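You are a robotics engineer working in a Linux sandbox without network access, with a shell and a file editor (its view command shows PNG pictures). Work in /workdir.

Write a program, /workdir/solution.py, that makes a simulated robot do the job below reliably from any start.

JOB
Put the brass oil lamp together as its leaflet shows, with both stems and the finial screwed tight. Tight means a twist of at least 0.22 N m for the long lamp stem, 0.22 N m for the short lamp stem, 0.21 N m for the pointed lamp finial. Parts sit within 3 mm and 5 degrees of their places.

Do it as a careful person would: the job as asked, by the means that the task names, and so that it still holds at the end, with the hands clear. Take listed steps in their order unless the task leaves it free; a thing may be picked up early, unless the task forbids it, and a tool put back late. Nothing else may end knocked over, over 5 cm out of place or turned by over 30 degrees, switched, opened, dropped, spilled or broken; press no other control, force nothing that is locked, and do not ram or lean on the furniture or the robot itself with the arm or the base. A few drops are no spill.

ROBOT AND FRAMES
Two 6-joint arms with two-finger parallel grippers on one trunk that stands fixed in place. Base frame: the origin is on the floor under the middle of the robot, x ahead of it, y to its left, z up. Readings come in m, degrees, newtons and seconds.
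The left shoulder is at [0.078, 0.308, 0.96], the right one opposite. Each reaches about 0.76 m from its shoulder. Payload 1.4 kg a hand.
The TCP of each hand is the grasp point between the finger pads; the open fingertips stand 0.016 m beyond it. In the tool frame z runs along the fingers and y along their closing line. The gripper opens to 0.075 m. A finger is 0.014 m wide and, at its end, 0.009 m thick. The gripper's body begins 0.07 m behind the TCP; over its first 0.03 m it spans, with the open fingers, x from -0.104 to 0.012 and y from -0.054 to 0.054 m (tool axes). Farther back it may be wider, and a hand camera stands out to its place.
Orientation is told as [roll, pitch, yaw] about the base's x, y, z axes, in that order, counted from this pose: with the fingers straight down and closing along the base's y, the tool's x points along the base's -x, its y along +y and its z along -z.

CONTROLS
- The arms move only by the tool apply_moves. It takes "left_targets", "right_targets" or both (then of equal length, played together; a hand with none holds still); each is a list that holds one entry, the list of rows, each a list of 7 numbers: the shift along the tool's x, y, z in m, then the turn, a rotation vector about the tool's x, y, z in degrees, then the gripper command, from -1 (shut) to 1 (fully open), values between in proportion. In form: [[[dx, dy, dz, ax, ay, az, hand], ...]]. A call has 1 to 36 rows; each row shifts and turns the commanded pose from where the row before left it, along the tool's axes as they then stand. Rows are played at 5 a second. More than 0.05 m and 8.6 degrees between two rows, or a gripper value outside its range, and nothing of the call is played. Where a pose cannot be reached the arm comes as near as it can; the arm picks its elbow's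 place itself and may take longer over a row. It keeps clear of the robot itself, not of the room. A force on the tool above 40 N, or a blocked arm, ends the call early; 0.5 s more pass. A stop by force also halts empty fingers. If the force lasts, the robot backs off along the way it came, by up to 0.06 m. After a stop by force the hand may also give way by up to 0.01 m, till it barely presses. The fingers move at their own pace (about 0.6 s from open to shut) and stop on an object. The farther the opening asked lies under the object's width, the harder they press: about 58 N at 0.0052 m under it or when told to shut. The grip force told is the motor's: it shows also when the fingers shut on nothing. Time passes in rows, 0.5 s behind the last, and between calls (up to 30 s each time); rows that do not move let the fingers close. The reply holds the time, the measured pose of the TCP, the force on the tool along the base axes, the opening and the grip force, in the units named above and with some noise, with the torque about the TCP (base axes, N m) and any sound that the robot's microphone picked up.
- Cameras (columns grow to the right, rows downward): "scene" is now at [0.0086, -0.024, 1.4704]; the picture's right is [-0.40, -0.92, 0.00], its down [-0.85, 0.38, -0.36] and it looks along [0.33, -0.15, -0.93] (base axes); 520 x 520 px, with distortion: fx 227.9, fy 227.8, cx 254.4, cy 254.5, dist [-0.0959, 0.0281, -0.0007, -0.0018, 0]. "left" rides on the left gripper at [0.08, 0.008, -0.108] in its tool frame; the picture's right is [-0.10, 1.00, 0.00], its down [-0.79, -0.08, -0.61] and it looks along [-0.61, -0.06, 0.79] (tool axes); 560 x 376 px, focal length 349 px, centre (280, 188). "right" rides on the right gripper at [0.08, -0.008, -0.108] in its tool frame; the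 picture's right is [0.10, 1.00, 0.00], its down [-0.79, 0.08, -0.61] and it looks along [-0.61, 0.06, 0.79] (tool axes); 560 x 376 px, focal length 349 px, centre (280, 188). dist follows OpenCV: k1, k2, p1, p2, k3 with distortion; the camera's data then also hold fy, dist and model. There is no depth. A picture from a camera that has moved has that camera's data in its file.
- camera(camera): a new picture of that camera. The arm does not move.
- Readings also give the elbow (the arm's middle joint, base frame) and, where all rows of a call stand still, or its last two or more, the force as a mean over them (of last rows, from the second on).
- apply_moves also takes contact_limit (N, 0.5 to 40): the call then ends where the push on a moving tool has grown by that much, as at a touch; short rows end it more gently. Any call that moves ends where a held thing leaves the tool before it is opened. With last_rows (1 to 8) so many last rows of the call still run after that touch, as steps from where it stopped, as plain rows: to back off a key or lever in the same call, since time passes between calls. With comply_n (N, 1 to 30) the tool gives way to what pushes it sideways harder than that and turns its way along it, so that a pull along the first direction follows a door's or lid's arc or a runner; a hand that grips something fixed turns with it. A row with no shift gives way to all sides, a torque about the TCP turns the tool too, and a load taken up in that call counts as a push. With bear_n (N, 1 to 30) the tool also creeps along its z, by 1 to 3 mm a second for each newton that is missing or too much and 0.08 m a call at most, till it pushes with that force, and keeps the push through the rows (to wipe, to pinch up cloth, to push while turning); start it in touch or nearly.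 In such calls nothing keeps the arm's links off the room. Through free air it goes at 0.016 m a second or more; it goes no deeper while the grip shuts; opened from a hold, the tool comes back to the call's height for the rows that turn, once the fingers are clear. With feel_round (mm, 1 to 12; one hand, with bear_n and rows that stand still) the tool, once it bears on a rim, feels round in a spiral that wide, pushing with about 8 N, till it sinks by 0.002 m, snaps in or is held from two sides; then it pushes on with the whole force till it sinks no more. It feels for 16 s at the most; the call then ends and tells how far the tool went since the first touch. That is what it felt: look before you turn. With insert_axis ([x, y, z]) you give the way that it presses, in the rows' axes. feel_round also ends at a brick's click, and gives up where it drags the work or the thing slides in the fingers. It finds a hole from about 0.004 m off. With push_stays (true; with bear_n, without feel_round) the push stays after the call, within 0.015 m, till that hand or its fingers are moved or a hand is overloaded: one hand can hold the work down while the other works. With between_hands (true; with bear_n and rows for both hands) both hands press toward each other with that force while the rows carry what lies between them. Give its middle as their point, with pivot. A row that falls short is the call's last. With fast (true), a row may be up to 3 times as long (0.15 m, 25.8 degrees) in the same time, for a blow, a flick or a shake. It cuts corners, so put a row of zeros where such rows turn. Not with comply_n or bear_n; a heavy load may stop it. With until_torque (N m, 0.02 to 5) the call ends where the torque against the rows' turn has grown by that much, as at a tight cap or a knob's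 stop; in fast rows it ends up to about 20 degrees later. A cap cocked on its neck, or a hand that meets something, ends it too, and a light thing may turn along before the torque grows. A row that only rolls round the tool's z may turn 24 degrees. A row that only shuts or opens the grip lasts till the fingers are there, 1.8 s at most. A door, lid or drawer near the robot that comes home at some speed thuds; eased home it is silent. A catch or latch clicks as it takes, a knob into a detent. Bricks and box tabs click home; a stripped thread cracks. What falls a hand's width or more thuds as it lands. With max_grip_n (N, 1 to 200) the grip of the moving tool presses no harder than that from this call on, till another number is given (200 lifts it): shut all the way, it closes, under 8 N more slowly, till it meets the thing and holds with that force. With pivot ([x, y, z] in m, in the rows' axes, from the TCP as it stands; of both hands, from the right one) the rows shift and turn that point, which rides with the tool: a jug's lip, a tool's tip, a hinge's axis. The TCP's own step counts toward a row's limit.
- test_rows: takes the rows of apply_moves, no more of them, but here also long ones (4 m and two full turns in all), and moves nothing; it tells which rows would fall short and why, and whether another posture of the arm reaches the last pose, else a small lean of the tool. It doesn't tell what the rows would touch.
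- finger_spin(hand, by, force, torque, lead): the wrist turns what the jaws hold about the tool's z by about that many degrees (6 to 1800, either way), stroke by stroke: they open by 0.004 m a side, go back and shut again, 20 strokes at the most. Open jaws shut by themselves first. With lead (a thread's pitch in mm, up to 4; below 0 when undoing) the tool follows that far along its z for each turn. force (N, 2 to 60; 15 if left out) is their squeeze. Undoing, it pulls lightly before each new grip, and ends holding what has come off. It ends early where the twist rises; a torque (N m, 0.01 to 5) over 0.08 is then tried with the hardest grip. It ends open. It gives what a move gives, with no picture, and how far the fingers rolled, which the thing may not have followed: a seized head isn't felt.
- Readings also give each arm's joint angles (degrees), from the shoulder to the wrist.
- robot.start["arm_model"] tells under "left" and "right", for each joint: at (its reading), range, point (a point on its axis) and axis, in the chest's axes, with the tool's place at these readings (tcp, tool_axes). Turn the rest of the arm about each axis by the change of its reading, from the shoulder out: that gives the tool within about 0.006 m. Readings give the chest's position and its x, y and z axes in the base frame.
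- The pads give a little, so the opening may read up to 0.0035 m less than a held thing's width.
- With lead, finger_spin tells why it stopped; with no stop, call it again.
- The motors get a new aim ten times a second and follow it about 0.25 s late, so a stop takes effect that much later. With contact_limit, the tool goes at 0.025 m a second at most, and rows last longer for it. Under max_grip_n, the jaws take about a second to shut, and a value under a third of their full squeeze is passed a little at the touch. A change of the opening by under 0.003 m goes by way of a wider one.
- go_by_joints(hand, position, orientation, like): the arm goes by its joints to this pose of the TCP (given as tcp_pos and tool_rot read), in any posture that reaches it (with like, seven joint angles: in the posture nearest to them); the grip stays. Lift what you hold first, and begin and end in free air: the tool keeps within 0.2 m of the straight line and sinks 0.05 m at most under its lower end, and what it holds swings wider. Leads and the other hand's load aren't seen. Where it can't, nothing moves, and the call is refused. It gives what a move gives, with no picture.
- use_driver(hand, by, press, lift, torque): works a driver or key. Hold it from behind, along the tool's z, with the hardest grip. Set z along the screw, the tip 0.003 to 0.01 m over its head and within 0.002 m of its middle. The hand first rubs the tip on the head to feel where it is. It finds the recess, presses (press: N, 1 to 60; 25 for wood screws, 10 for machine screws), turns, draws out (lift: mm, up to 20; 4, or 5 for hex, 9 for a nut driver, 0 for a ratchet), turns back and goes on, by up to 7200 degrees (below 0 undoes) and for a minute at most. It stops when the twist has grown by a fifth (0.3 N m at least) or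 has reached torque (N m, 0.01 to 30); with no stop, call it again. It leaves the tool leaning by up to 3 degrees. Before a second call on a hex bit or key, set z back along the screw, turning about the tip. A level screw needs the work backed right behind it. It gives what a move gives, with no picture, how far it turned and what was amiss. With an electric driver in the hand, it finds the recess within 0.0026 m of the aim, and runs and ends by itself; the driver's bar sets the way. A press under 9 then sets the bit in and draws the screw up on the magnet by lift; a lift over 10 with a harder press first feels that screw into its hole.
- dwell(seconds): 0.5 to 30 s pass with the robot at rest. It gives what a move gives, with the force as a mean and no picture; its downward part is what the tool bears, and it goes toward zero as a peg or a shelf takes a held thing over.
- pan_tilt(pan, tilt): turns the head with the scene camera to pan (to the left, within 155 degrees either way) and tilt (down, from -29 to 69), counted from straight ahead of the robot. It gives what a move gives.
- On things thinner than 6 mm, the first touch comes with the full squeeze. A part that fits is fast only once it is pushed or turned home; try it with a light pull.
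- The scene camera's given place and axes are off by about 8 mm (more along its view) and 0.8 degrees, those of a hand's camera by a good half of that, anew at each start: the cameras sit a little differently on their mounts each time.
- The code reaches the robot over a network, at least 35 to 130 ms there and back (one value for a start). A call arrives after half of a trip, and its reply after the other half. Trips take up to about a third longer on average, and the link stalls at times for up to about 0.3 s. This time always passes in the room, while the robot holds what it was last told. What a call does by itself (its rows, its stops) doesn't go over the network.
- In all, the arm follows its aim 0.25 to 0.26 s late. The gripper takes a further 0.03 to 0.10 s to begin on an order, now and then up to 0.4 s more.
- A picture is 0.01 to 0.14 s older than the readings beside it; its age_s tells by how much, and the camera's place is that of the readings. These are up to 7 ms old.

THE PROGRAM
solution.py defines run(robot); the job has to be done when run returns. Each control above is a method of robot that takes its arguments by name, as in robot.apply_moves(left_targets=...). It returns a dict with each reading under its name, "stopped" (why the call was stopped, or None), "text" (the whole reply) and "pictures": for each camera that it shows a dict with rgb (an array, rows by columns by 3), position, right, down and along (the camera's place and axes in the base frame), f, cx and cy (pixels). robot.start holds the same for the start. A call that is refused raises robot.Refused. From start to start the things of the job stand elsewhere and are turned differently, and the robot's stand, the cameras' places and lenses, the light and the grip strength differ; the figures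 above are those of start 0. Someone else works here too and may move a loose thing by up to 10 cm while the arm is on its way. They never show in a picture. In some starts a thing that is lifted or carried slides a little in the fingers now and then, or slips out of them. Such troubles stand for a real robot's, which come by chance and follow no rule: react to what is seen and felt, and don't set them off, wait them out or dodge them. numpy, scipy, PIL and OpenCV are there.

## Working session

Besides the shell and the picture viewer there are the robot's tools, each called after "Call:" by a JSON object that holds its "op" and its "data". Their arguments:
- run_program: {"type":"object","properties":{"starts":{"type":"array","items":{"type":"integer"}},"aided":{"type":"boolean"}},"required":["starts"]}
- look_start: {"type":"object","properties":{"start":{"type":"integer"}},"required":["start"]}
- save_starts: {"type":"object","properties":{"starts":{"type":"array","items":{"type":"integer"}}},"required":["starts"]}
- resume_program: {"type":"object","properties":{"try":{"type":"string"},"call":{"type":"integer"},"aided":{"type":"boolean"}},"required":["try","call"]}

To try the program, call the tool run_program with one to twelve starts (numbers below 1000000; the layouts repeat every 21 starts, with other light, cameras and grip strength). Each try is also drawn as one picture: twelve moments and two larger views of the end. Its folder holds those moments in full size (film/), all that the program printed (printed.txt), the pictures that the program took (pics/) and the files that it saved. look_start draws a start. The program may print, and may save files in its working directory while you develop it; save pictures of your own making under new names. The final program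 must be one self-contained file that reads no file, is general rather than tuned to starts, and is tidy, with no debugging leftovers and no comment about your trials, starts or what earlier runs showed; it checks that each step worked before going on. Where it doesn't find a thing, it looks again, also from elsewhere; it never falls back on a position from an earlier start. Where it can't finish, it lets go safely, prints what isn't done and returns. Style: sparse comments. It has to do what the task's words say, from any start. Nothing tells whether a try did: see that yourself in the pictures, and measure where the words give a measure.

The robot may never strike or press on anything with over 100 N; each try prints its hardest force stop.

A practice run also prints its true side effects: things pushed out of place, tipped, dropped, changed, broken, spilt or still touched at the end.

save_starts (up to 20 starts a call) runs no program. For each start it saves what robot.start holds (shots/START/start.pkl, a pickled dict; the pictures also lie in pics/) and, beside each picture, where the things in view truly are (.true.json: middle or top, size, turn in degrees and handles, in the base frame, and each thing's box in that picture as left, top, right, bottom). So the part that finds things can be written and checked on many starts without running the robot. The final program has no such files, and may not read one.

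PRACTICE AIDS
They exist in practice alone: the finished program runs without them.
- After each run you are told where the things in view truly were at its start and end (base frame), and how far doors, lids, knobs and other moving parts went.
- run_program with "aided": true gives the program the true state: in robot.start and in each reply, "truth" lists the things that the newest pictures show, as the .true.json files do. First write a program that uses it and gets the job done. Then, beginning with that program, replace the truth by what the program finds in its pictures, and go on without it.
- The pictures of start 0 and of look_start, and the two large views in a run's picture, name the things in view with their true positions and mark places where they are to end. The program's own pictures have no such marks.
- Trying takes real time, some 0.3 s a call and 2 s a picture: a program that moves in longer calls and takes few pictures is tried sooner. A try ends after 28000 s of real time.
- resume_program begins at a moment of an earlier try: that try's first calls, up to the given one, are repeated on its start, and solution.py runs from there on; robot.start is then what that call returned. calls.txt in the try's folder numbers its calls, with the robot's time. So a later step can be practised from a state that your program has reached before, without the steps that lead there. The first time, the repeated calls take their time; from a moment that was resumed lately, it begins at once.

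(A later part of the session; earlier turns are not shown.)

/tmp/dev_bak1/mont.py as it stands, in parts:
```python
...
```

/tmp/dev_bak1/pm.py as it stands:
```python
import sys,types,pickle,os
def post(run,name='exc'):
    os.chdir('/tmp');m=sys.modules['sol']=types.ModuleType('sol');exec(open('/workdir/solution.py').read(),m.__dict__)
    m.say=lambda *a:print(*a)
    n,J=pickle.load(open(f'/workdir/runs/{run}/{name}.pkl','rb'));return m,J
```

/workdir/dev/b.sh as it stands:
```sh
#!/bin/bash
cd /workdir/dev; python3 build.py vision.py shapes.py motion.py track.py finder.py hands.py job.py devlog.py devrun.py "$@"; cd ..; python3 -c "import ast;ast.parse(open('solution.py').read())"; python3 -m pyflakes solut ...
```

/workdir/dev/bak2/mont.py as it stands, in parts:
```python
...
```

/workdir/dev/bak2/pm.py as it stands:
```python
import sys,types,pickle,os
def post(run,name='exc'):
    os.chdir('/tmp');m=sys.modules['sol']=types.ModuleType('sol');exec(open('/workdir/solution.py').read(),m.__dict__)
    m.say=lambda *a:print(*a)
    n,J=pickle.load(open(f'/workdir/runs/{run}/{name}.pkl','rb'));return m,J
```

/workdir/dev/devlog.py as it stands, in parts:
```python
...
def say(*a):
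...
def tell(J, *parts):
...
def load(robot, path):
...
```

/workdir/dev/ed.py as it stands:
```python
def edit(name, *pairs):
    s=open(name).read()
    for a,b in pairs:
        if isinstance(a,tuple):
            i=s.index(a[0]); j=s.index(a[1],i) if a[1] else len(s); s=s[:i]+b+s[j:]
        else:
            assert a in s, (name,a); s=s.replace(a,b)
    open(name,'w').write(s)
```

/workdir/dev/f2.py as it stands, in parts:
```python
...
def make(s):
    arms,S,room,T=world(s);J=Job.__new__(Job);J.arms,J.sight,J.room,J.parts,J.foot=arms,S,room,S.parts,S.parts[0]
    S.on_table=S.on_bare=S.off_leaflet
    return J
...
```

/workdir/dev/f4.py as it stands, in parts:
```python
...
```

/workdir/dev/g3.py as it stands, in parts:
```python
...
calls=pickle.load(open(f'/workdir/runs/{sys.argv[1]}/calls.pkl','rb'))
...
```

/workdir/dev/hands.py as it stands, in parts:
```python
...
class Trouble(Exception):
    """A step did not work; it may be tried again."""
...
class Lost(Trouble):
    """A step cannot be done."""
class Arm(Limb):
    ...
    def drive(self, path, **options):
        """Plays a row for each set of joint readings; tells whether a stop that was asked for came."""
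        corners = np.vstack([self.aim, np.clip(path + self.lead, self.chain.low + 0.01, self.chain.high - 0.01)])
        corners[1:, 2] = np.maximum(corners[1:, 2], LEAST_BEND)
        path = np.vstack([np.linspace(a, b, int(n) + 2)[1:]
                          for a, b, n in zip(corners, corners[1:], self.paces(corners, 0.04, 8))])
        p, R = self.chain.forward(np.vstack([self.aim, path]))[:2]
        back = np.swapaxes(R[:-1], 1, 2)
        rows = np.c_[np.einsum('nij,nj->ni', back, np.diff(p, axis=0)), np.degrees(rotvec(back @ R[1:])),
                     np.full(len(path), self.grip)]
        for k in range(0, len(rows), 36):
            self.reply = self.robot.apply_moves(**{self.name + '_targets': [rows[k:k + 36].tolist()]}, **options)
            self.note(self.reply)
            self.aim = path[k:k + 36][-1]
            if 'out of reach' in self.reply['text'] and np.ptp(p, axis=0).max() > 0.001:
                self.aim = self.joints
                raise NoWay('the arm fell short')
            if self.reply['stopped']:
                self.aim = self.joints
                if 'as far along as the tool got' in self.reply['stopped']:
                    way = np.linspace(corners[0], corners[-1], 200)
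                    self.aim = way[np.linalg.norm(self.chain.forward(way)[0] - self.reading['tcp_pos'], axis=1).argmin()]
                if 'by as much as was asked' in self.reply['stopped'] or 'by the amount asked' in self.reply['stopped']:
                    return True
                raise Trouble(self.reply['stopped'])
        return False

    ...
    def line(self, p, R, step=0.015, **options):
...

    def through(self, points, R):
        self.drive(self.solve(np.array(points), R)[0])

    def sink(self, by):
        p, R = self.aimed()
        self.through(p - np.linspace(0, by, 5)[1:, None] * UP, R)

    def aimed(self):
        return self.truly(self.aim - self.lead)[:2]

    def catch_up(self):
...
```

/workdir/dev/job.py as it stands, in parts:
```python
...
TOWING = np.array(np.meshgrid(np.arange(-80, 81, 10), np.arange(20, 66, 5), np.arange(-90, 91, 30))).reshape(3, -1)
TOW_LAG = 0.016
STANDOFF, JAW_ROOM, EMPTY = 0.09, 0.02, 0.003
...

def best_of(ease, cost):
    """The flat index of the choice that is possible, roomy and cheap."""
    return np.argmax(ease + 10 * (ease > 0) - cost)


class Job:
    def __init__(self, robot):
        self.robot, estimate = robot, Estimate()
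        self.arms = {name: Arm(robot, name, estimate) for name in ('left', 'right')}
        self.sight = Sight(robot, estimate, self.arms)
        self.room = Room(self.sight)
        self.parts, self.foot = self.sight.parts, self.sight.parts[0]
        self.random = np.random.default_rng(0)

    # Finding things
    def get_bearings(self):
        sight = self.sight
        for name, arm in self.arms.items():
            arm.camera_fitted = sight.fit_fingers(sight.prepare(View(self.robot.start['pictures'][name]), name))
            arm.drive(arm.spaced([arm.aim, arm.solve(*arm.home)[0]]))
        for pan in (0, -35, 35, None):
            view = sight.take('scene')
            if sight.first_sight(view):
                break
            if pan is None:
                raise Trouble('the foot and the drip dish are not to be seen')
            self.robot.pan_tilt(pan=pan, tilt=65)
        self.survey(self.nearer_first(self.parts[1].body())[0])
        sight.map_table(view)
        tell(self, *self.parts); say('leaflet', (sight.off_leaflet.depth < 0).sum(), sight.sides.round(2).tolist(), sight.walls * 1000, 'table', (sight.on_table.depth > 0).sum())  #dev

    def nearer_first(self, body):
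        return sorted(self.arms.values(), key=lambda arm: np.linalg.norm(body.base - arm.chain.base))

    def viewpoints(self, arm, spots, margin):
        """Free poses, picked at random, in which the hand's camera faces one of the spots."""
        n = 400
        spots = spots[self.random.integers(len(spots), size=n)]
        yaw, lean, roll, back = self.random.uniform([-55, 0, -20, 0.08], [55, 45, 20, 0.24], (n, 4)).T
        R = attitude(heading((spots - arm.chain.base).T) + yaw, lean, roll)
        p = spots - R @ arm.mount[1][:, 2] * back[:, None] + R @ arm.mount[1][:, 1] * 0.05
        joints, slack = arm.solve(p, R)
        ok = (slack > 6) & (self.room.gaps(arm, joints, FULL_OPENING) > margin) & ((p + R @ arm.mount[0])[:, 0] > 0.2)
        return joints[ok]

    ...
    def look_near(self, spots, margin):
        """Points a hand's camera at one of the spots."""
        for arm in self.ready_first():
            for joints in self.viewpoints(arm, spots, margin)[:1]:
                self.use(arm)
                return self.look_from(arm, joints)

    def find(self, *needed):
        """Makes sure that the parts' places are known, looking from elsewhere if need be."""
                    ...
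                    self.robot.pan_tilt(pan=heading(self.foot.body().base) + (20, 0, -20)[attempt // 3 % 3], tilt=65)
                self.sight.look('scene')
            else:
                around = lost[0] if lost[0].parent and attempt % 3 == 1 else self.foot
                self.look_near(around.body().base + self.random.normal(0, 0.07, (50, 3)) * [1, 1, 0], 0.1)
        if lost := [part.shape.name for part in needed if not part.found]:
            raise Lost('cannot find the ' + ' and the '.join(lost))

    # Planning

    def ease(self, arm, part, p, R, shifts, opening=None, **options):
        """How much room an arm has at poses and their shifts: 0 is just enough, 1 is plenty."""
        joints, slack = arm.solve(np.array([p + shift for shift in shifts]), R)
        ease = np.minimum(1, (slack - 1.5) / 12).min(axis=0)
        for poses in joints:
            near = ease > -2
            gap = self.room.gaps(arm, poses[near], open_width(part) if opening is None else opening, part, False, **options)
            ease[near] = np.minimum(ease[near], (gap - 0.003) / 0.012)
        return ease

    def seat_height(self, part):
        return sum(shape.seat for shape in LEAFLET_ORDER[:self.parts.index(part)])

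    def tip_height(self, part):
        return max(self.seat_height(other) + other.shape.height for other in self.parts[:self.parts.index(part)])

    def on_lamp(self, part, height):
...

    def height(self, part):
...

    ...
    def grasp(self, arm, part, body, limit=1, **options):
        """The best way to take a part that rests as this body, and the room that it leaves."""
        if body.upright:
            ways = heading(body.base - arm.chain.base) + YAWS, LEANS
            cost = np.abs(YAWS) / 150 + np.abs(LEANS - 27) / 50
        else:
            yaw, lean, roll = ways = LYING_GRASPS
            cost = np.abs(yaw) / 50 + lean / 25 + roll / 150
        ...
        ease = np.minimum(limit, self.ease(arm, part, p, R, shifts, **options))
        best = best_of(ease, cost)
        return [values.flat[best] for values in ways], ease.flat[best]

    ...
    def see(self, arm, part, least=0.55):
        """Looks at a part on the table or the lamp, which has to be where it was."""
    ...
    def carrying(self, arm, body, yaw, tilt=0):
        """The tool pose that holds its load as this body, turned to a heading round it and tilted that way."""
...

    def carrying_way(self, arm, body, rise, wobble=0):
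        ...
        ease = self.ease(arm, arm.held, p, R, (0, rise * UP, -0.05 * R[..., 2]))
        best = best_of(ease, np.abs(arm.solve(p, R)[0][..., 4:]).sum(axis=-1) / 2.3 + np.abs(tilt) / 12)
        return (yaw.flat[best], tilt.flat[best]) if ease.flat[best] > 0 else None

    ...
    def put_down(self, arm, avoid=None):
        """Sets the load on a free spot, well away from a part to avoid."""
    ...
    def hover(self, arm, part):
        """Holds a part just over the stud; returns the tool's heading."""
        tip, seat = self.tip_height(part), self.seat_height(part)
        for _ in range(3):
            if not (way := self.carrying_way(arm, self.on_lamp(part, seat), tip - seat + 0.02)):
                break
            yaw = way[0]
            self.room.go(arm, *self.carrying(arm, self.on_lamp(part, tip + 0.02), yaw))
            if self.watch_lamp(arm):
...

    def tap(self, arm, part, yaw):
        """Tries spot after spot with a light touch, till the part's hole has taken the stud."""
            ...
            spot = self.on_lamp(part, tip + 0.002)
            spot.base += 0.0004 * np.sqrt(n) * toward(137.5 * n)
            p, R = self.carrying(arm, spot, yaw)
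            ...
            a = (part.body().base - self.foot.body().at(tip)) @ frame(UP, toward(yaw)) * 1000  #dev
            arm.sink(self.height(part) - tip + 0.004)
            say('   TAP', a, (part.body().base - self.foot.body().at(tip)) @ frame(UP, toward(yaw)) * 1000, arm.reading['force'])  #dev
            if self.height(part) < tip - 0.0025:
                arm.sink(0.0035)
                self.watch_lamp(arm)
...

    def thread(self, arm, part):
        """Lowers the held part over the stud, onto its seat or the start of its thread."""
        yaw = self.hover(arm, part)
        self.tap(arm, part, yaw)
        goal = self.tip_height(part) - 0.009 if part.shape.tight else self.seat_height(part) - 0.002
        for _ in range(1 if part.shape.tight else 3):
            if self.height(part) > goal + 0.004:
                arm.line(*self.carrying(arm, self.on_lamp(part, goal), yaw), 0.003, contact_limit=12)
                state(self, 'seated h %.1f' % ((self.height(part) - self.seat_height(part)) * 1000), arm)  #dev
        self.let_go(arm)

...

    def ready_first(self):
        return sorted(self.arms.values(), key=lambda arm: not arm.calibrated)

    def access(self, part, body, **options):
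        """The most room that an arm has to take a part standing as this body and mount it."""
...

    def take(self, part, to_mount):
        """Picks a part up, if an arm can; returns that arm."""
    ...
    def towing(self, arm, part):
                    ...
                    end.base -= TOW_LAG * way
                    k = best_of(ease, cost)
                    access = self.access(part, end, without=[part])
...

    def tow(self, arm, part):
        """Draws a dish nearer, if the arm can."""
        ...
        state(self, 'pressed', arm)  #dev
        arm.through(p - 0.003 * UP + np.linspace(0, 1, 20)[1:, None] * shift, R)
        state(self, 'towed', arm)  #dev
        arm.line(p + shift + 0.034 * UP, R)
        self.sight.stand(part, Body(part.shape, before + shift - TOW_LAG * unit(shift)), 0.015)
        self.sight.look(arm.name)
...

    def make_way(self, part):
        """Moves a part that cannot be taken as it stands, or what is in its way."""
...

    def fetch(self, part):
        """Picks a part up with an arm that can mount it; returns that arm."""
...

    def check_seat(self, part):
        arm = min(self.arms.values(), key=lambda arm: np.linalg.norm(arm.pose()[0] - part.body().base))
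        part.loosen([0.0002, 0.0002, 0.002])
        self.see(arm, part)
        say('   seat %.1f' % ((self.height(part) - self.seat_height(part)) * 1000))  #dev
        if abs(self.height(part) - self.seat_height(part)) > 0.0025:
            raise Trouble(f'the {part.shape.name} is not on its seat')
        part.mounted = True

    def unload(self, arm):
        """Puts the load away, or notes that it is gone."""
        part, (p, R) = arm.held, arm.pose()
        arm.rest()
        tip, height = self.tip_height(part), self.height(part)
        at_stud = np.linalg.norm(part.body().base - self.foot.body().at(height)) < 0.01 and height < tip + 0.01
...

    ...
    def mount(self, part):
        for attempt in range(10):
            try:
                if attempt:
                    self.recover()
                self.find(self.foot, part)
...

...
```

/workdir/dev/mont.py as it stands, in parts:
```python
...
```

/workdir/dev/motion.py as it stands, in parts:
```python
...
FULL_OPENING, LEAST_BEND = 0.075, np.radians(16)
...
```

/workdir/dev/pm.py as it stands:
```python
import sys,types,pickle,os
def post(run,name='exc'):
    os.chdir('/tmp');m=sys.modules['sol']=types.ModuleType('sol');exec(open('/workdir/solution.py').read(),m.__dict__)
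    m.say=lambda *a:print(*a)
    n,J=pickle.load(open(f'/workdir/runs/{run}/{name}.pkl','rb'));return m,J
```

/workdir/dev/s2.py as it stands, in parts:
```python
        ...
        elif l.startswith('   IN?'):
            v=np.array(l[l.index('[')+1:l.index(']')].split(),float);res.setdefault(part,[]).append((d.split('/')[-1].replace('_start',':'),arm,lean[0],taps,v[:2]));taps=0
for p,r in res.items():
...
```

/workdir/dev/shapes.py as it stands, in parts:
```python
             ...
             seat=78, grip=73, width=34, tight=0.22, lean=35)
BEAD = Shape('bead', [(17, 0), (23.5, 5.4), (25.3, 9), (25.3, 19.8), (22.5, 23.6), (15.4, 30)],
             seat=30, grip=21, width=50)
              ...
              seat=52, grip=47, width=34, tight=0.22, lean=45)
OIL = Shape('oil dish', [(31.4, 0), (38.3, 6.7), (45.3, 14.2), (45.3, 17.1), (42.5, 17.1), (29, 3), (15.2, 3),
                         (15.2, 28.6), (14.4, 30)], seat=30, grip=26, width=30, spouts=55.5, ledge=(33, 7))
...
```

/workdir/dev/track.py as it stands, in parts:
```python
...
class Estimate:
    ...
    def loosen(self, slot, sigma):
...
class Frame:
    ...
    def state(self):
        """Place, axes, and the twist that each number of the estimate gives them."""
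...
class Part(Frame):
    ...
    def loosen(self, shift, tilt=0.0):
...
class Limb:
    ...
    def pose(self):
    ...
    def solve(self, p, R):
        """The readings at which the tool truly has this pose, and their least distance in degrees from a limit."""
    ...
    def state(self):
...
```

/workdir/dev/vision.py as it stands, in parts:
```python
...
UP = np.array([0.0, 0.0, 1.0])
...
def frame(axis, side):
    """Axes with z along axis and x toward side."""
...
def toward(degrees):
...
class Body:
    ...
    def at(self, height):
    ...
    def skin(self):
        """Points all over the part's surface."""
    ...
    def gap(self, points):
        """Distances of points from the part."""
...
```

```bash
cd /workdir/dev && sed -i "s/arm,lean\[0\],taps/arm,(lean+['?'])[0],taps/" s2.py && python3 s2.py 022 023 024 025 026 027; ls /workdir/runs/027_start2/d29[24].jpg; python3 mont.py 2 1.4 /workdir/runs/027_start2/d294.jpg /workdir/runs/027_start2/d305.jpg /workdir/runs/027_start18/$(grep -A22 "CHECKPOINT oil" /workdir/runs/027_start18/log.txt | grep "look right" | sed -n 3p | sed 's/\[\([0-9]*\)\].*/d\1.jpg/') /workdir/runs/027_start18/$(grep -A22 "CHECKPOINT oil" /workdir/runs/027_start18/log.txt | grep "look right" | sed -n 6p | sed 's/\[\([0-9]*\)\].*/d\1.jpg/')
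```

```text
drip mean [0.  0.3] sd [0.7 0.4] taps mean 3.2 max 16
     0?/2[ 0. -0.] 0?/1[-0.6  0.1] 0?/3[-0.9  0.7] 0?/1[-0.1 -0.2] r45/1[0.3 0.2] r50/16[ 1.2 -0.2] r50/1[ 1.6 -0.4] r50/1[0.1 0.7] r30/1[0.2 1. ] r45/1[-0.7 -0.3] r35/1[0.2 0.1] r35/1[0.5 0.7] r35/13[-1.1  0.7] r40/2[-0.6  0.6]
long mean [0. 0.] sd [0.8 0.3] taps mean 2.6 max 11
     0?/1[-0.1  0.2] 0?/11[-0.8 -0.4] 0?/1[0.9 0.2] 0?/1[-0.6  0.1] r25/2[-0.3  0.2] l25/5[1.2 0.3] r30/1[-0.6  0.1] r25/1[ 0.6 -0.1] r25/1[-1.1  0.3] l25/1[ 1. -1.] r30/3[-0.3  0.2] r25/1[-1.  0.] r25/6[0.5 0.4] r25/2[ 1.1 -0. ]
bead mean [-0.9  0.1] sd [0.5 0.6] taps mean 1.2 max 2
     0?/1[-0.5  0.3] 5?/1[-1.9  0.5] 0?/1[-0.2  0.9] r30/1[-0.9 -0.4] l25/1[-1.9  0.2] r35/1[-0.7 -0.1] r30/2[-1.1  0.4] r25/1[-0.7  1.1] l25/1[-1.3  0.3] r35/1[-1.1 -1. ] r25/1[-0.2  0.1] r25/2[-0.6 -0.6] r30/1[-0.9 -0.3]
short mean [1.2 0.1] sd [0.7 0.4] taps mean 2.5 max 8
     0?/2[1.3 0.5] 0?/6[1.8 0.2] 0?/1[0.9 0.2] r25/1[ 2.4 -0. ] l25/1[ 1.3 -0.6] r25/2[0.7 0. ] r25/1[1.8 0.6] l25/8[ 2.2 -0.9] r40/1[0.4 0.1] r25/1[-0.2  0.1] r25/1[0.9 0.4] r45/5[0.5 0.1]
oil mean [-1.4  0.1] sd [0.6 0.4] taps mean 9.3 max 26
     0?/1[-2.  -0.5] 0?/10[-1.3  0.5] r25/7[-0.8  0.4] r30/1[-1.2  0.4] r25/2[-0.5  0.2] r25/1[-1.2 -0.2] r30/5[-0.5 -0.7] r45/26[-2.1  0. ] r25/26[-2.4  0.4] r25/5[-1.2  0.7] r35/18[-1.8  0.4]
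finial mean [ 1.3 -0.1] sd [1.  0.5] taps mean 3.3 max 9
     0?/6[2.5 0.2] r25/1[2.  0.6] l45/1[ 2.2 -0.8] r25/4[ 1.  -0.2] r25/1[1.4 0.2] l45/3[ 2.3 -0.9] r45/1[0.3 0.2] r25/1[ 0.1 -0.7] r25/9[1.3 0.6] r50/6[-0.4  0.1]
/workdir/runs/027_start2/d292.jpg
/workdir/runs/027_start2/d294.jpg
```

View /workdir/dev/v.png

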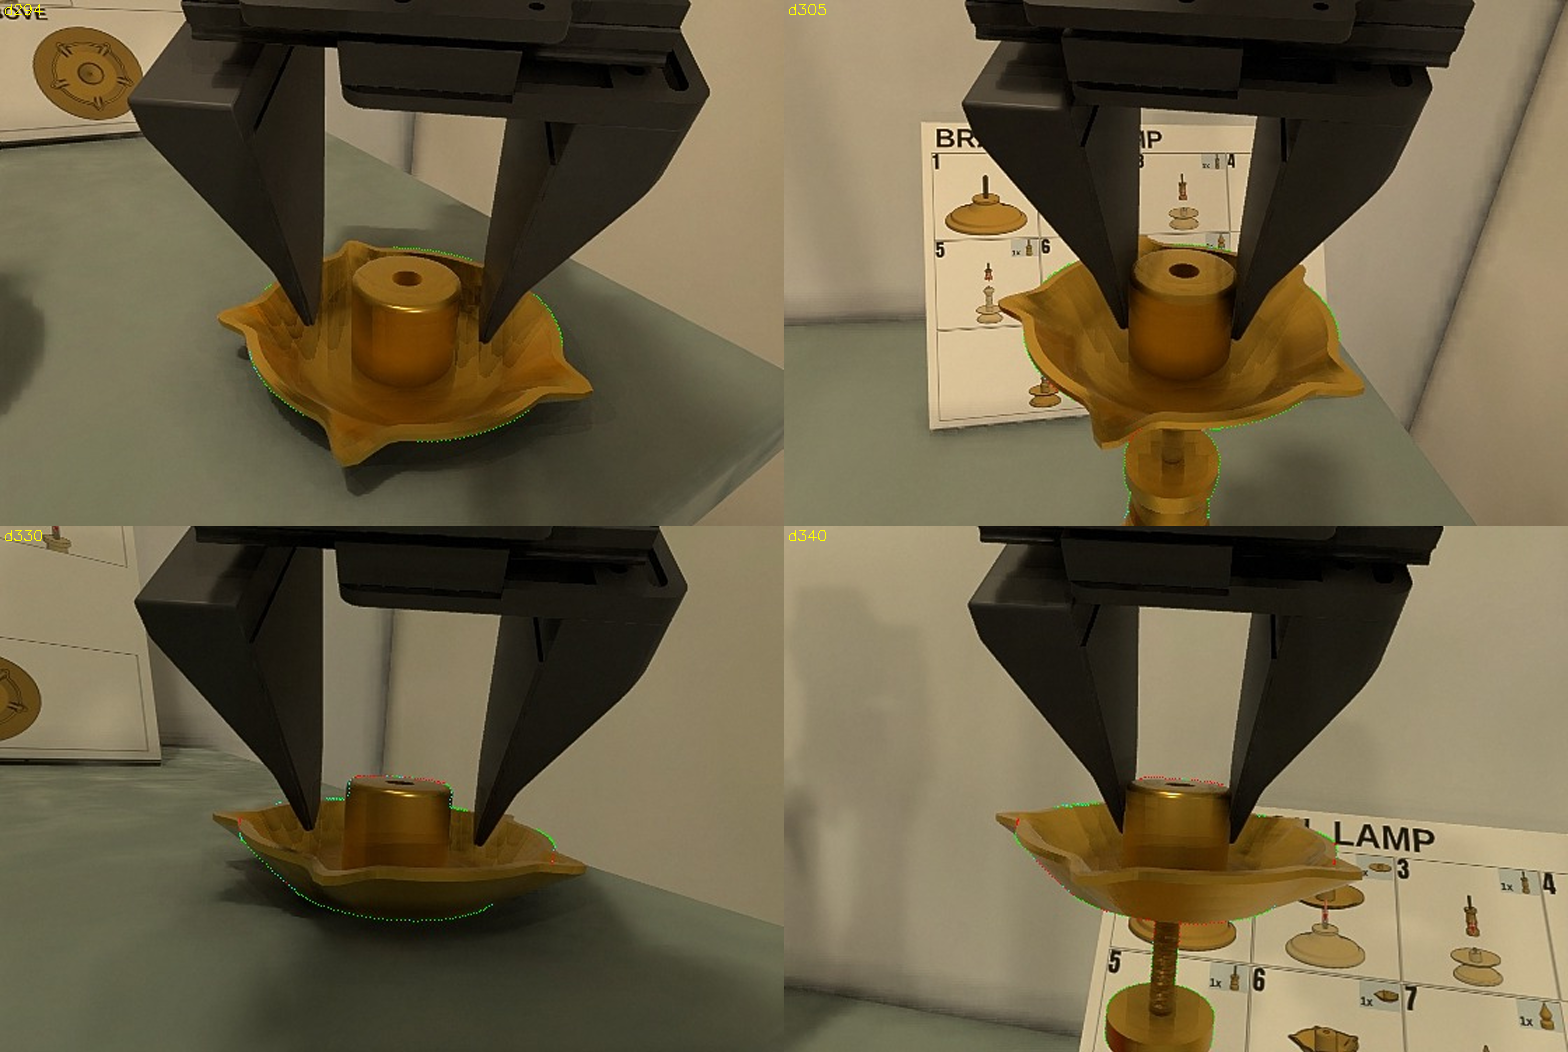

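```bash
cd /workdir/dev && grep -h "seated" /workdir/runs/02[67]*/log.txt | awk '{print $4}' | tr '\n' ' '; echo; python3 - <<'E'
import pickle,numpy as np
np.set_printoptions(precision=4,suppress=True,linewidth=200)
c=pickle.load(open('/workdir/runs/027_start18/calls.pkl','rb'))
for m in range(397,404):
    x=c[m-1]
    if x[0]=='apply_moves':
        rows=np.array(x[1]['right_targets'][0]);print(m,len(rows),rows.sum(0),rows[0],x[2]['stopped'],[l for l in x[2]['text'].split('\n') if l.startswith(('time','right_tcp','right_force','right_joint'))]);print()
E
cat g3.py
```

```text
-0.5 0.7 0.6 7.1 22.6 21.4 20.7 0.2 -0.7 -1.2 16.8 6.9 7.1 -0.0 1.5 0.8 6.7 -0.6 0.0 -0.8 6.7 0.6 0.8 -1.0 7.1 -1.0 0.9 31.8 32.1 31.3 5.8 -0.4 0.3 -0.8 -0.5 2.1 1.4 0.4 6.9 -0.4 0.6 -1.6 6.1 
397 4 [ 0.0038  0.0001  0.0036 -0.0003 -0.005   0.0003 -4.    ] [ 0.0009  0.      0.0009 -0.0001 -0.0013  0.0001 -1.    ] None ['time_s: 681.5', 'right_tcp_pos: [0.4208, 0.1273, 1.0322]', 'right_force: [4.6, 5.6, 1.1]', 'right_joint angles: [50.1, 36.2, 0.0, 53.7, 45.2, 91.2, 0.7]']

398 4 [ 0.0025  0.0001  0.0024 -0.0002 -0.003   0.0002 -4.    ] [ 0.0006  0.      0.0006 -0.0001 -0.0008  0.     -1.    ] None ['time_s: 683.1', 'right_tcp_pos: [0.421, 0.1266, 1.0278]', 'right_force: [-3.4, -3.1, -5.4]', 'right_joint angles: [50.1, 35.8, 0.0, 55.3, 44.0, 91.1, 0.7]']

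400 13 [  0.0272  -0.0046   0.0259   0.0912   0.1207  -0.0118 -13.    ] [ 0.0043 -0.0052  0.0016  0.2483  0.6055  0.0052 -1.    ] stopped in row 2 (right hand): the force on the tool changed by as much as was asked; the commanded pose now lies on the row's line, as far along as the tool got ['time_s: 684.6', 'right_tcp_pos: [0.4211, 0.1259, 1.0256]', 'right_force: [-3.6, -4.2, -6.2]', 'right_joint angles: [49.9, 35.8, 0.0, 55.7, 43.9, 90.8, 0.6]']

401 12 [  0.0202  -0.0034   0.0185   0.0663   0.0878  -0.0082 -12.    ] [-0.0004 -0.0041 -0.0045  0.0537  0.8269  0.0518 -1.    ] stopped in row 4 (right hand): the force on the tool changed by as much as was asked; the commanded pose now lies on the row's line, as far along as the tool got ['time_s: 686.2', 'right_tcp_pos: [0.422, 0.125, 1.0259]', 'right_force: [-2.8, -3.6, -5.6]', 'right_joint angles: [49.7, 36.2, 0.0, 54.8, 44.7, 90.6, 0.6]']

402 12 [  0.0202  -0.0035   0.0186   0.0664   0.0877  -0.008  -12.    ] [-0.0005 -0.0053 -0.0047  0.0052  1.1029  0.1766 -1.    ] stopped in row 5 (right hand): the force on the tool changed by as much as was asked; the commanded pose now lies on the row's line, as far along as the tool got ['time_s: 687.8', 'right_tcp_pos: [0.4225, 0.1245, 1.025]', 'right_force: [-5.6, -4.1, -5.7]', 'right_joint angles: [49.2, 36.8, 0.0, 53.8, 45.6, 89.0, 0.6]']

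403 2 [-0.     -0.      0.      0.     -0.      0.      0.6667] [-0.     -0.      0.      0.     -0.      0.      0.3333] None ['time_s: 689.9', 'right_tcp_pos: [0.422, 0.1249, 1.0245]', 'right_force: [0.7, -0.1, -0.2]', 'right_joint angles: [49.2, 36.8, 0.0, 53.9, 45.5, 89.0, 0.6]']

from pm import *
import numpy as np, cv2
m,J=post(sys.argv[1]);S=J.sight
calls=pickle.load(open(f'/workdir/runs/{sys.argv[1]}/calls.pkl','rb'))
im=np.dstack([(S.off_leaflet.depth>0)*120,(S.on_table.depth>0)*120,(S.on_bare.depth>0)*120]).astype(np.uint8)
im=cv2.resize(im,None,fx=3,fy=3,interpolation=cv2.INTER_NEAREST)
px=lambda q:tuple(int(v) for v in ((q[:2]-m.Plan.CORNER)/m.Plan.CELL*3)[::-1])
for p in J.parts:
    for q in p.body().skin(): cv2.circle(im,px(q),0,(0,200,255))
for n in map(int,sys.argv[3].split(',')):
    arm=J.arms[sys.argv[2]];arm.note(calls[n-1][2]);c,r=arm.balls(arm.joints,arm.opening)
    print(n,np.degrees(arm.joints),calls[n-1][2][arm.name+'_force'],'links',(c[-9:]*1000).round().tolist(),'leaflet gap',(S.fixed_gap(c)-r)[-9:]*1000)
    for q,rr in zip(c,r): cv2.circle(im,px(q),int(rr/m.Plan.CELL*3),(0,0,255) if n%2 else (0,255,0))
cv2.imwrite('/tmp/plan.png',im[::-1,::-1])
```

```bash
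cd /workdir/dev && cat > p5.py <<'E'
from ed import edit
edit('shapes.py',("(23.5, 5.4), (25.3, 9), (25.3, 19.8), (22.5, 23.6)","(23.7, 5.4), (25.5, 9), (25.5, 19.8), (22.7, 23.6)"),
 ("(31.4, 0), (38.3, 6.7), (45.3, 14.2), (45.3, 17.1), (42.5, 17.1)","(31.7, 0), (38.7, 6.7), (45.8, 14.2), (45.8, 17.1), (43, 17.1)"))
edit('hands.py',
 ("""        corners = np.vstack([self.aim, np.clip(path + self.lead, self.chain.low + 0.01, self.chain.high - 0.01)])
        corners[1:, 2] = np.maximum(corners[1:, 2], LEAST_BEND)
""","""        path = path + self.lead
        path += np.maximum(LEAST_BEND - path[:, 2:3], 0) * [0, -0.49, 1, -0.51, 0, 0]
        corners = np.vstack([self.aim, np.clip(path, self.chain.low + 0.01, self.chain.high - 0.01)])
"""),
 (("    def through(self, points, R):","    def aimed("),'''    def through(self, points, R):
        self.drive(self.solve(np.array(points), R)[0])

    def shift(self, by, step=0.003, **options):
        """Moves the aim from where it is, so that the push on whatever is touched stays the same."""
        p, R = self.aimed()
        shares = np.linspace(0, 1, max(5, int(np.linalg.norm(by) / step) + 2))[1:, None]
        self.drive(self.solve(p + shares * by, R)[0], **options)

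'''),
)
edit('job.py',
 (("def best_of(ease, cost):","class Job:"),""),
 ("        self.random = np.random.default_rng(0)\n","        self.random, self.whim = np.random.default_rng(0), 0.0\n"),
 ("    # Planning\n\n",'''    # Planning

    def best_of(self, ease, cost):
        """The flat index of the choice that is possible, roomy and cheap; after setbacks chance has a say."""
        return np.argmax(ease + 10 * (ease > 0) - cost + self.random.uniform(0, self.whim, ease.shape))

    def ready_first(self, spot):
        return sorted(self.arms.values(), key=lambda arm: np.linalg.norm(spot - arm.chain.base) - arm.calibrated
                      + self.random.uniform(0, self.whim))

'''),
 (("    def nearer_first(self, body):","    def viewpoints("),""),
 ("self.nearer_first(self.parts[1].body())[0]","self.ready_first(self.parts[1].body().base)[0]"),
 (("    def ready_first(self):","    def access("),""),
 ("        for arm in self.ready_first():\n            for joints","        for arm in self.ready_first(spots[0]):\n            for joints"),
 ("        for arm in self.ready_first():\n            for _ in range(2)","        for arm in self.ready_first(part.body().base):\n            for _ in range(2)"),
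 ("""        best = best_of(ease, cost)
        return [values.flat[best] for values in ways], ease.flat[best]""","""        best = self.best_of(ease, cost)
        return [values.flat[best] for values in ways], ease.max()"""),
 ("best = best_of(ease, np.abs","best = self.best_of(ease, np.abs"),
 ("k = best_of(ease, cost)","k = self.best_of(ease, cost)"),
 ("spot.base += 0.0004 * np.sqrt(n) * toward(137.5 * n)","spot.base += frame(UP, toward(yaw)) @ (np.sqrt(n) * toward(137.5 * n) * [0.00055, 0.00032, 0])"),
 ("arm.sink(self.height(part) - tip + 0.004)","arm.shift((tip - 0.004 - self.height(part)) * UP)"),
 ("arm.sink(0.0035)","arm.shift(-0.0035 * UP)"),
 ("""        for _ in range(1 if part.shape.tight else 3):
            if self.height(part) > goal + 0.004:
                arm.line(*self.carrying(arm, self.on_lamp(part, goal), yaw), 0.003, contact_limit=12)
""","""        for push in (12,) if part.shape.tight else (12, 18, 24):
            if self.height(part) > goal + 0.004:
                arm.shift((goal - self.height(part)) * UP, contact_limit=push)
"""),
 ("""        yaw = self.hover(arm, part)
        self.tap(arm, part, yaw)
""","""        self.tap(arm, part, self.hover(arm, part))
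"""),
 ("""        arm.through(p - 0.003 * UP + np.linspace(0, 1, 20)[1:, None] * shift, R)
        state(self, 'towed', arm)  #dev
        arm.line(p + shift + 0.034 * UP, R)
""","""        for _ in range(3):
            arm.shift((p + shift - arm.pose()[0]) * [1, 1, 0], 0.005)
            state(self, 'towed', arm)  #dev
        arm.line(p + shift + 0.034 * UP, R)
"""),
 ("TOW_LAG = 0.016","TOW_LAG = 0.008"),
 (("    def make_way(self, part):","    def fetch("),'''    def move(self, part, avoid):
        """Stands a part elsewhere, if an arm can take it."""
        self.find(part)
        if not part.body().upright:
            for _ in range(2):
                part.loosen([0.003, 0.003, 0], [0, 0, 5])
                self.look_near(part.body().at(part.shape.middle)[None], 0.04)
            self.find(part)
            tell(self, part)  #dev
        if arm := self.take(part, False):
            self.put_down(arm, avoid)
        return bool(arm)

    def make_way(self, part):
        """Moves a part that cannot be taken as it stands, or what is in its way."""
        body = part.body()
        gaps = {other: body.gap(other.body().skin()).min() for other in self.parts[1:]
                if other.parent is self.sight.top and other is not part}
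        near = [other for other in sorted(gaps, key=gaps.get) if gaps[other] < 0.1]
        blocking = (other for other in gaps
                    if any(self.grasp(arm, part, body, without=[other])[1] > 0.2 for arm in self.arms.values()))
        if not (self.move(part, None) or any(self.move(other, part) for other in blocking)
                or part.shape.ledge and any(self.tow(arm, part) for arm in self.ready_first(body.base))
                or any(self.move(other, part) for other in near)):
            raise Lost(f'the {part.shape.name} is out of reach')

'''),
 (("    def check_seat(self, part):","    def unload("),'''    def check_seat(self, part):
        arm = min(self.arms.values(), key=lambda arm: np.linalg.norm(arm.pose()[0] - part.body().base))
        part.loosen([0.0002, 0.0002, 0.002])
        self.see(arm, part)
        for _ in range(3):
            say('   seat %.1f' % ((self.height(part) - self.seat_height(part)) * 1000))  #dev
            if abs(self.height(part) - self.seat_height(part)) < 0.0025:
                part.mounted = True
                return
            part.loosen([0.0002, 0.0002, 0.002])
            self.look_near(part.body().base[None], 0.04)
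        raise Trouble(f'the {part.shape.name} is not on its seat')

'''),
 ("""        for attempt in range(10):
            try:
""","""        for attempt in range(10):
            self.whim = 0.25 * max(0, attempt - 1)
            try:
"""),
)
E
python3 p5.py; sed -i 's/^    S.on_table=S.on_bare/    J.random,J.whim=np.random.default_rng(0),0\n    S.on_table=S.on_bare/' f2.py; python3 f4.py 4 15; ./b.sh
```

```text
4 dri -0.6/-9.0 tow [-40. -21.] lean 45 (8.5s) ->0.55 | lon 1.0/-1.0 | bea 0.4/-1.8 | sho 1.0/-1.0 | oil 0.8/-9.0 | fin 0.3/-1.8
15 dri -1.8/-9.0 tow [-89.  11.] lean 45 (7.0s) ->-0.15 tow [  3. -30.] lean 45 (3.1s) ->0.34 | lon 1.0/-1.0 | bea 0.4/-1.8 | sho -1.0/-1.8 | oil 0.8/-9.0 | fin 0.3/-1.9
```

```bash
cd /workdir; ls; ls dev; wc -l dev/*.py solution.py; cat dev/b.sh dev/build.py
```

```text
dev
pics
runs
shots
solution.py
start0
b.sh
bak2
build.py
c1.py
calib.pkl
calib2.pkl
cam.py
cmd.py
devlog.py
devrun.py
e1.py
e2.py
ed.py
f1.py
f2.py
f3.py
f4.py
finder.py
g1.py
g2.py
g3.py
g4.py
g5.py
g6.py
hands.py
job.py
kin.py
m0.py
m1.py
m2.py
m3.py
mont.py
motion.py
old
p1.py
p2.py
p3.py
p4.py
p5.py
pm.py
rect.py
s1.py
s2.py
shapes.py
sheet.py
sheet0.png
sheet1.png
sheet2.png
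sheet3.png
t1.py
t10.py
t11.py
t2.py
t3.py
t4.py
t5.py
t6.py
t7.py
t8.py
t9.py
track.py
u1.py
u2.py
v.png
v0.png
v10.png
v20.png
v3.png
vision.py
w1.py
x1.py
x_collect.py
x_grip.py
     7 dev/build.py
     8 dev/c1.py
    17 dev/cam.py
    19 dev/cmd.py
    56 dev/devlog.py
    10 dev/devrun.py
    16 dev/e1.py
    27 dev/e2.py
     8 dev/ed.py
    34 dev/f1.py
    15 dev/f2.py
    10 dev/f3.py
    18 dev/f4.py
   363 dev/finder.py
    11 dev/g1.py
     9 dev/g2.py
    14 dev/g3.py
    16 dev/g4.py
    12 dev/g5.py
    12 dev/g6.py
   200 dev/hands.py
   619 dev/job.py
    38 dev/kin.py
     9 dev/m0.py
    23 dev/m1.py
    20 dev/m2.py
    10 dev/m3.py
    16 dev/mont.py
    81 dev/motion.py
    43 dev/p1.py
   138 dev/p2.py
    22 dev/p3.py
    10 dev/p4.py
   116 dev/p5.py
     5 dev/pm.py
    24 dev/rect.py
    17 dev/s1.py
    16 dev/s2.py
    20 dev/shapes.py
    16 dev/sheet.py
    12 dev/t1.py
    17 dev/t10.py
    17 dev/t11.py
    23 dev/t2.py
    23 dev/t3.py
    35 dev/t4.py
    24 dev/t5.py
    25 dev/t6.py
    69 dev/t7.py
    15 dev/t8.py
    22 dev/t9.py
   191 dev/track.py
    37 dev/u1.py
    18 dev/u2.py
   299 dev/vision.py
    12 dev/w1.py
   102 dev/x1.py
    37 dev/x_collect.py
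    10 dev/x_grip.py
  1841 solution.py
  4954 total
#!/bin/bash
cd /workdir/dev; python3 build.py vision.py shapes.py motion.py track.py finder.py hands.py job.py devlog.py devrun.py "$@"; cd ..; python3 -c "import ast;ast.parse(open('solution.py').read())"; python3 -m pyflakes solution.py 2>/dev/null | head
import sys,re
out=[]
for f in sys.argv[1:]:
    t=open('/workdir/dev/'+f).read()
    t=re.sub(r'^from (vision|motion|shapes|parts|hands|job|finder|track|devlog) import .*\n','',t,flags=re.M)
    out.append(t.strip('\n'))
open('/workdir/solution.py','w').write('\n\n\n'.join(out)+'\n')
```

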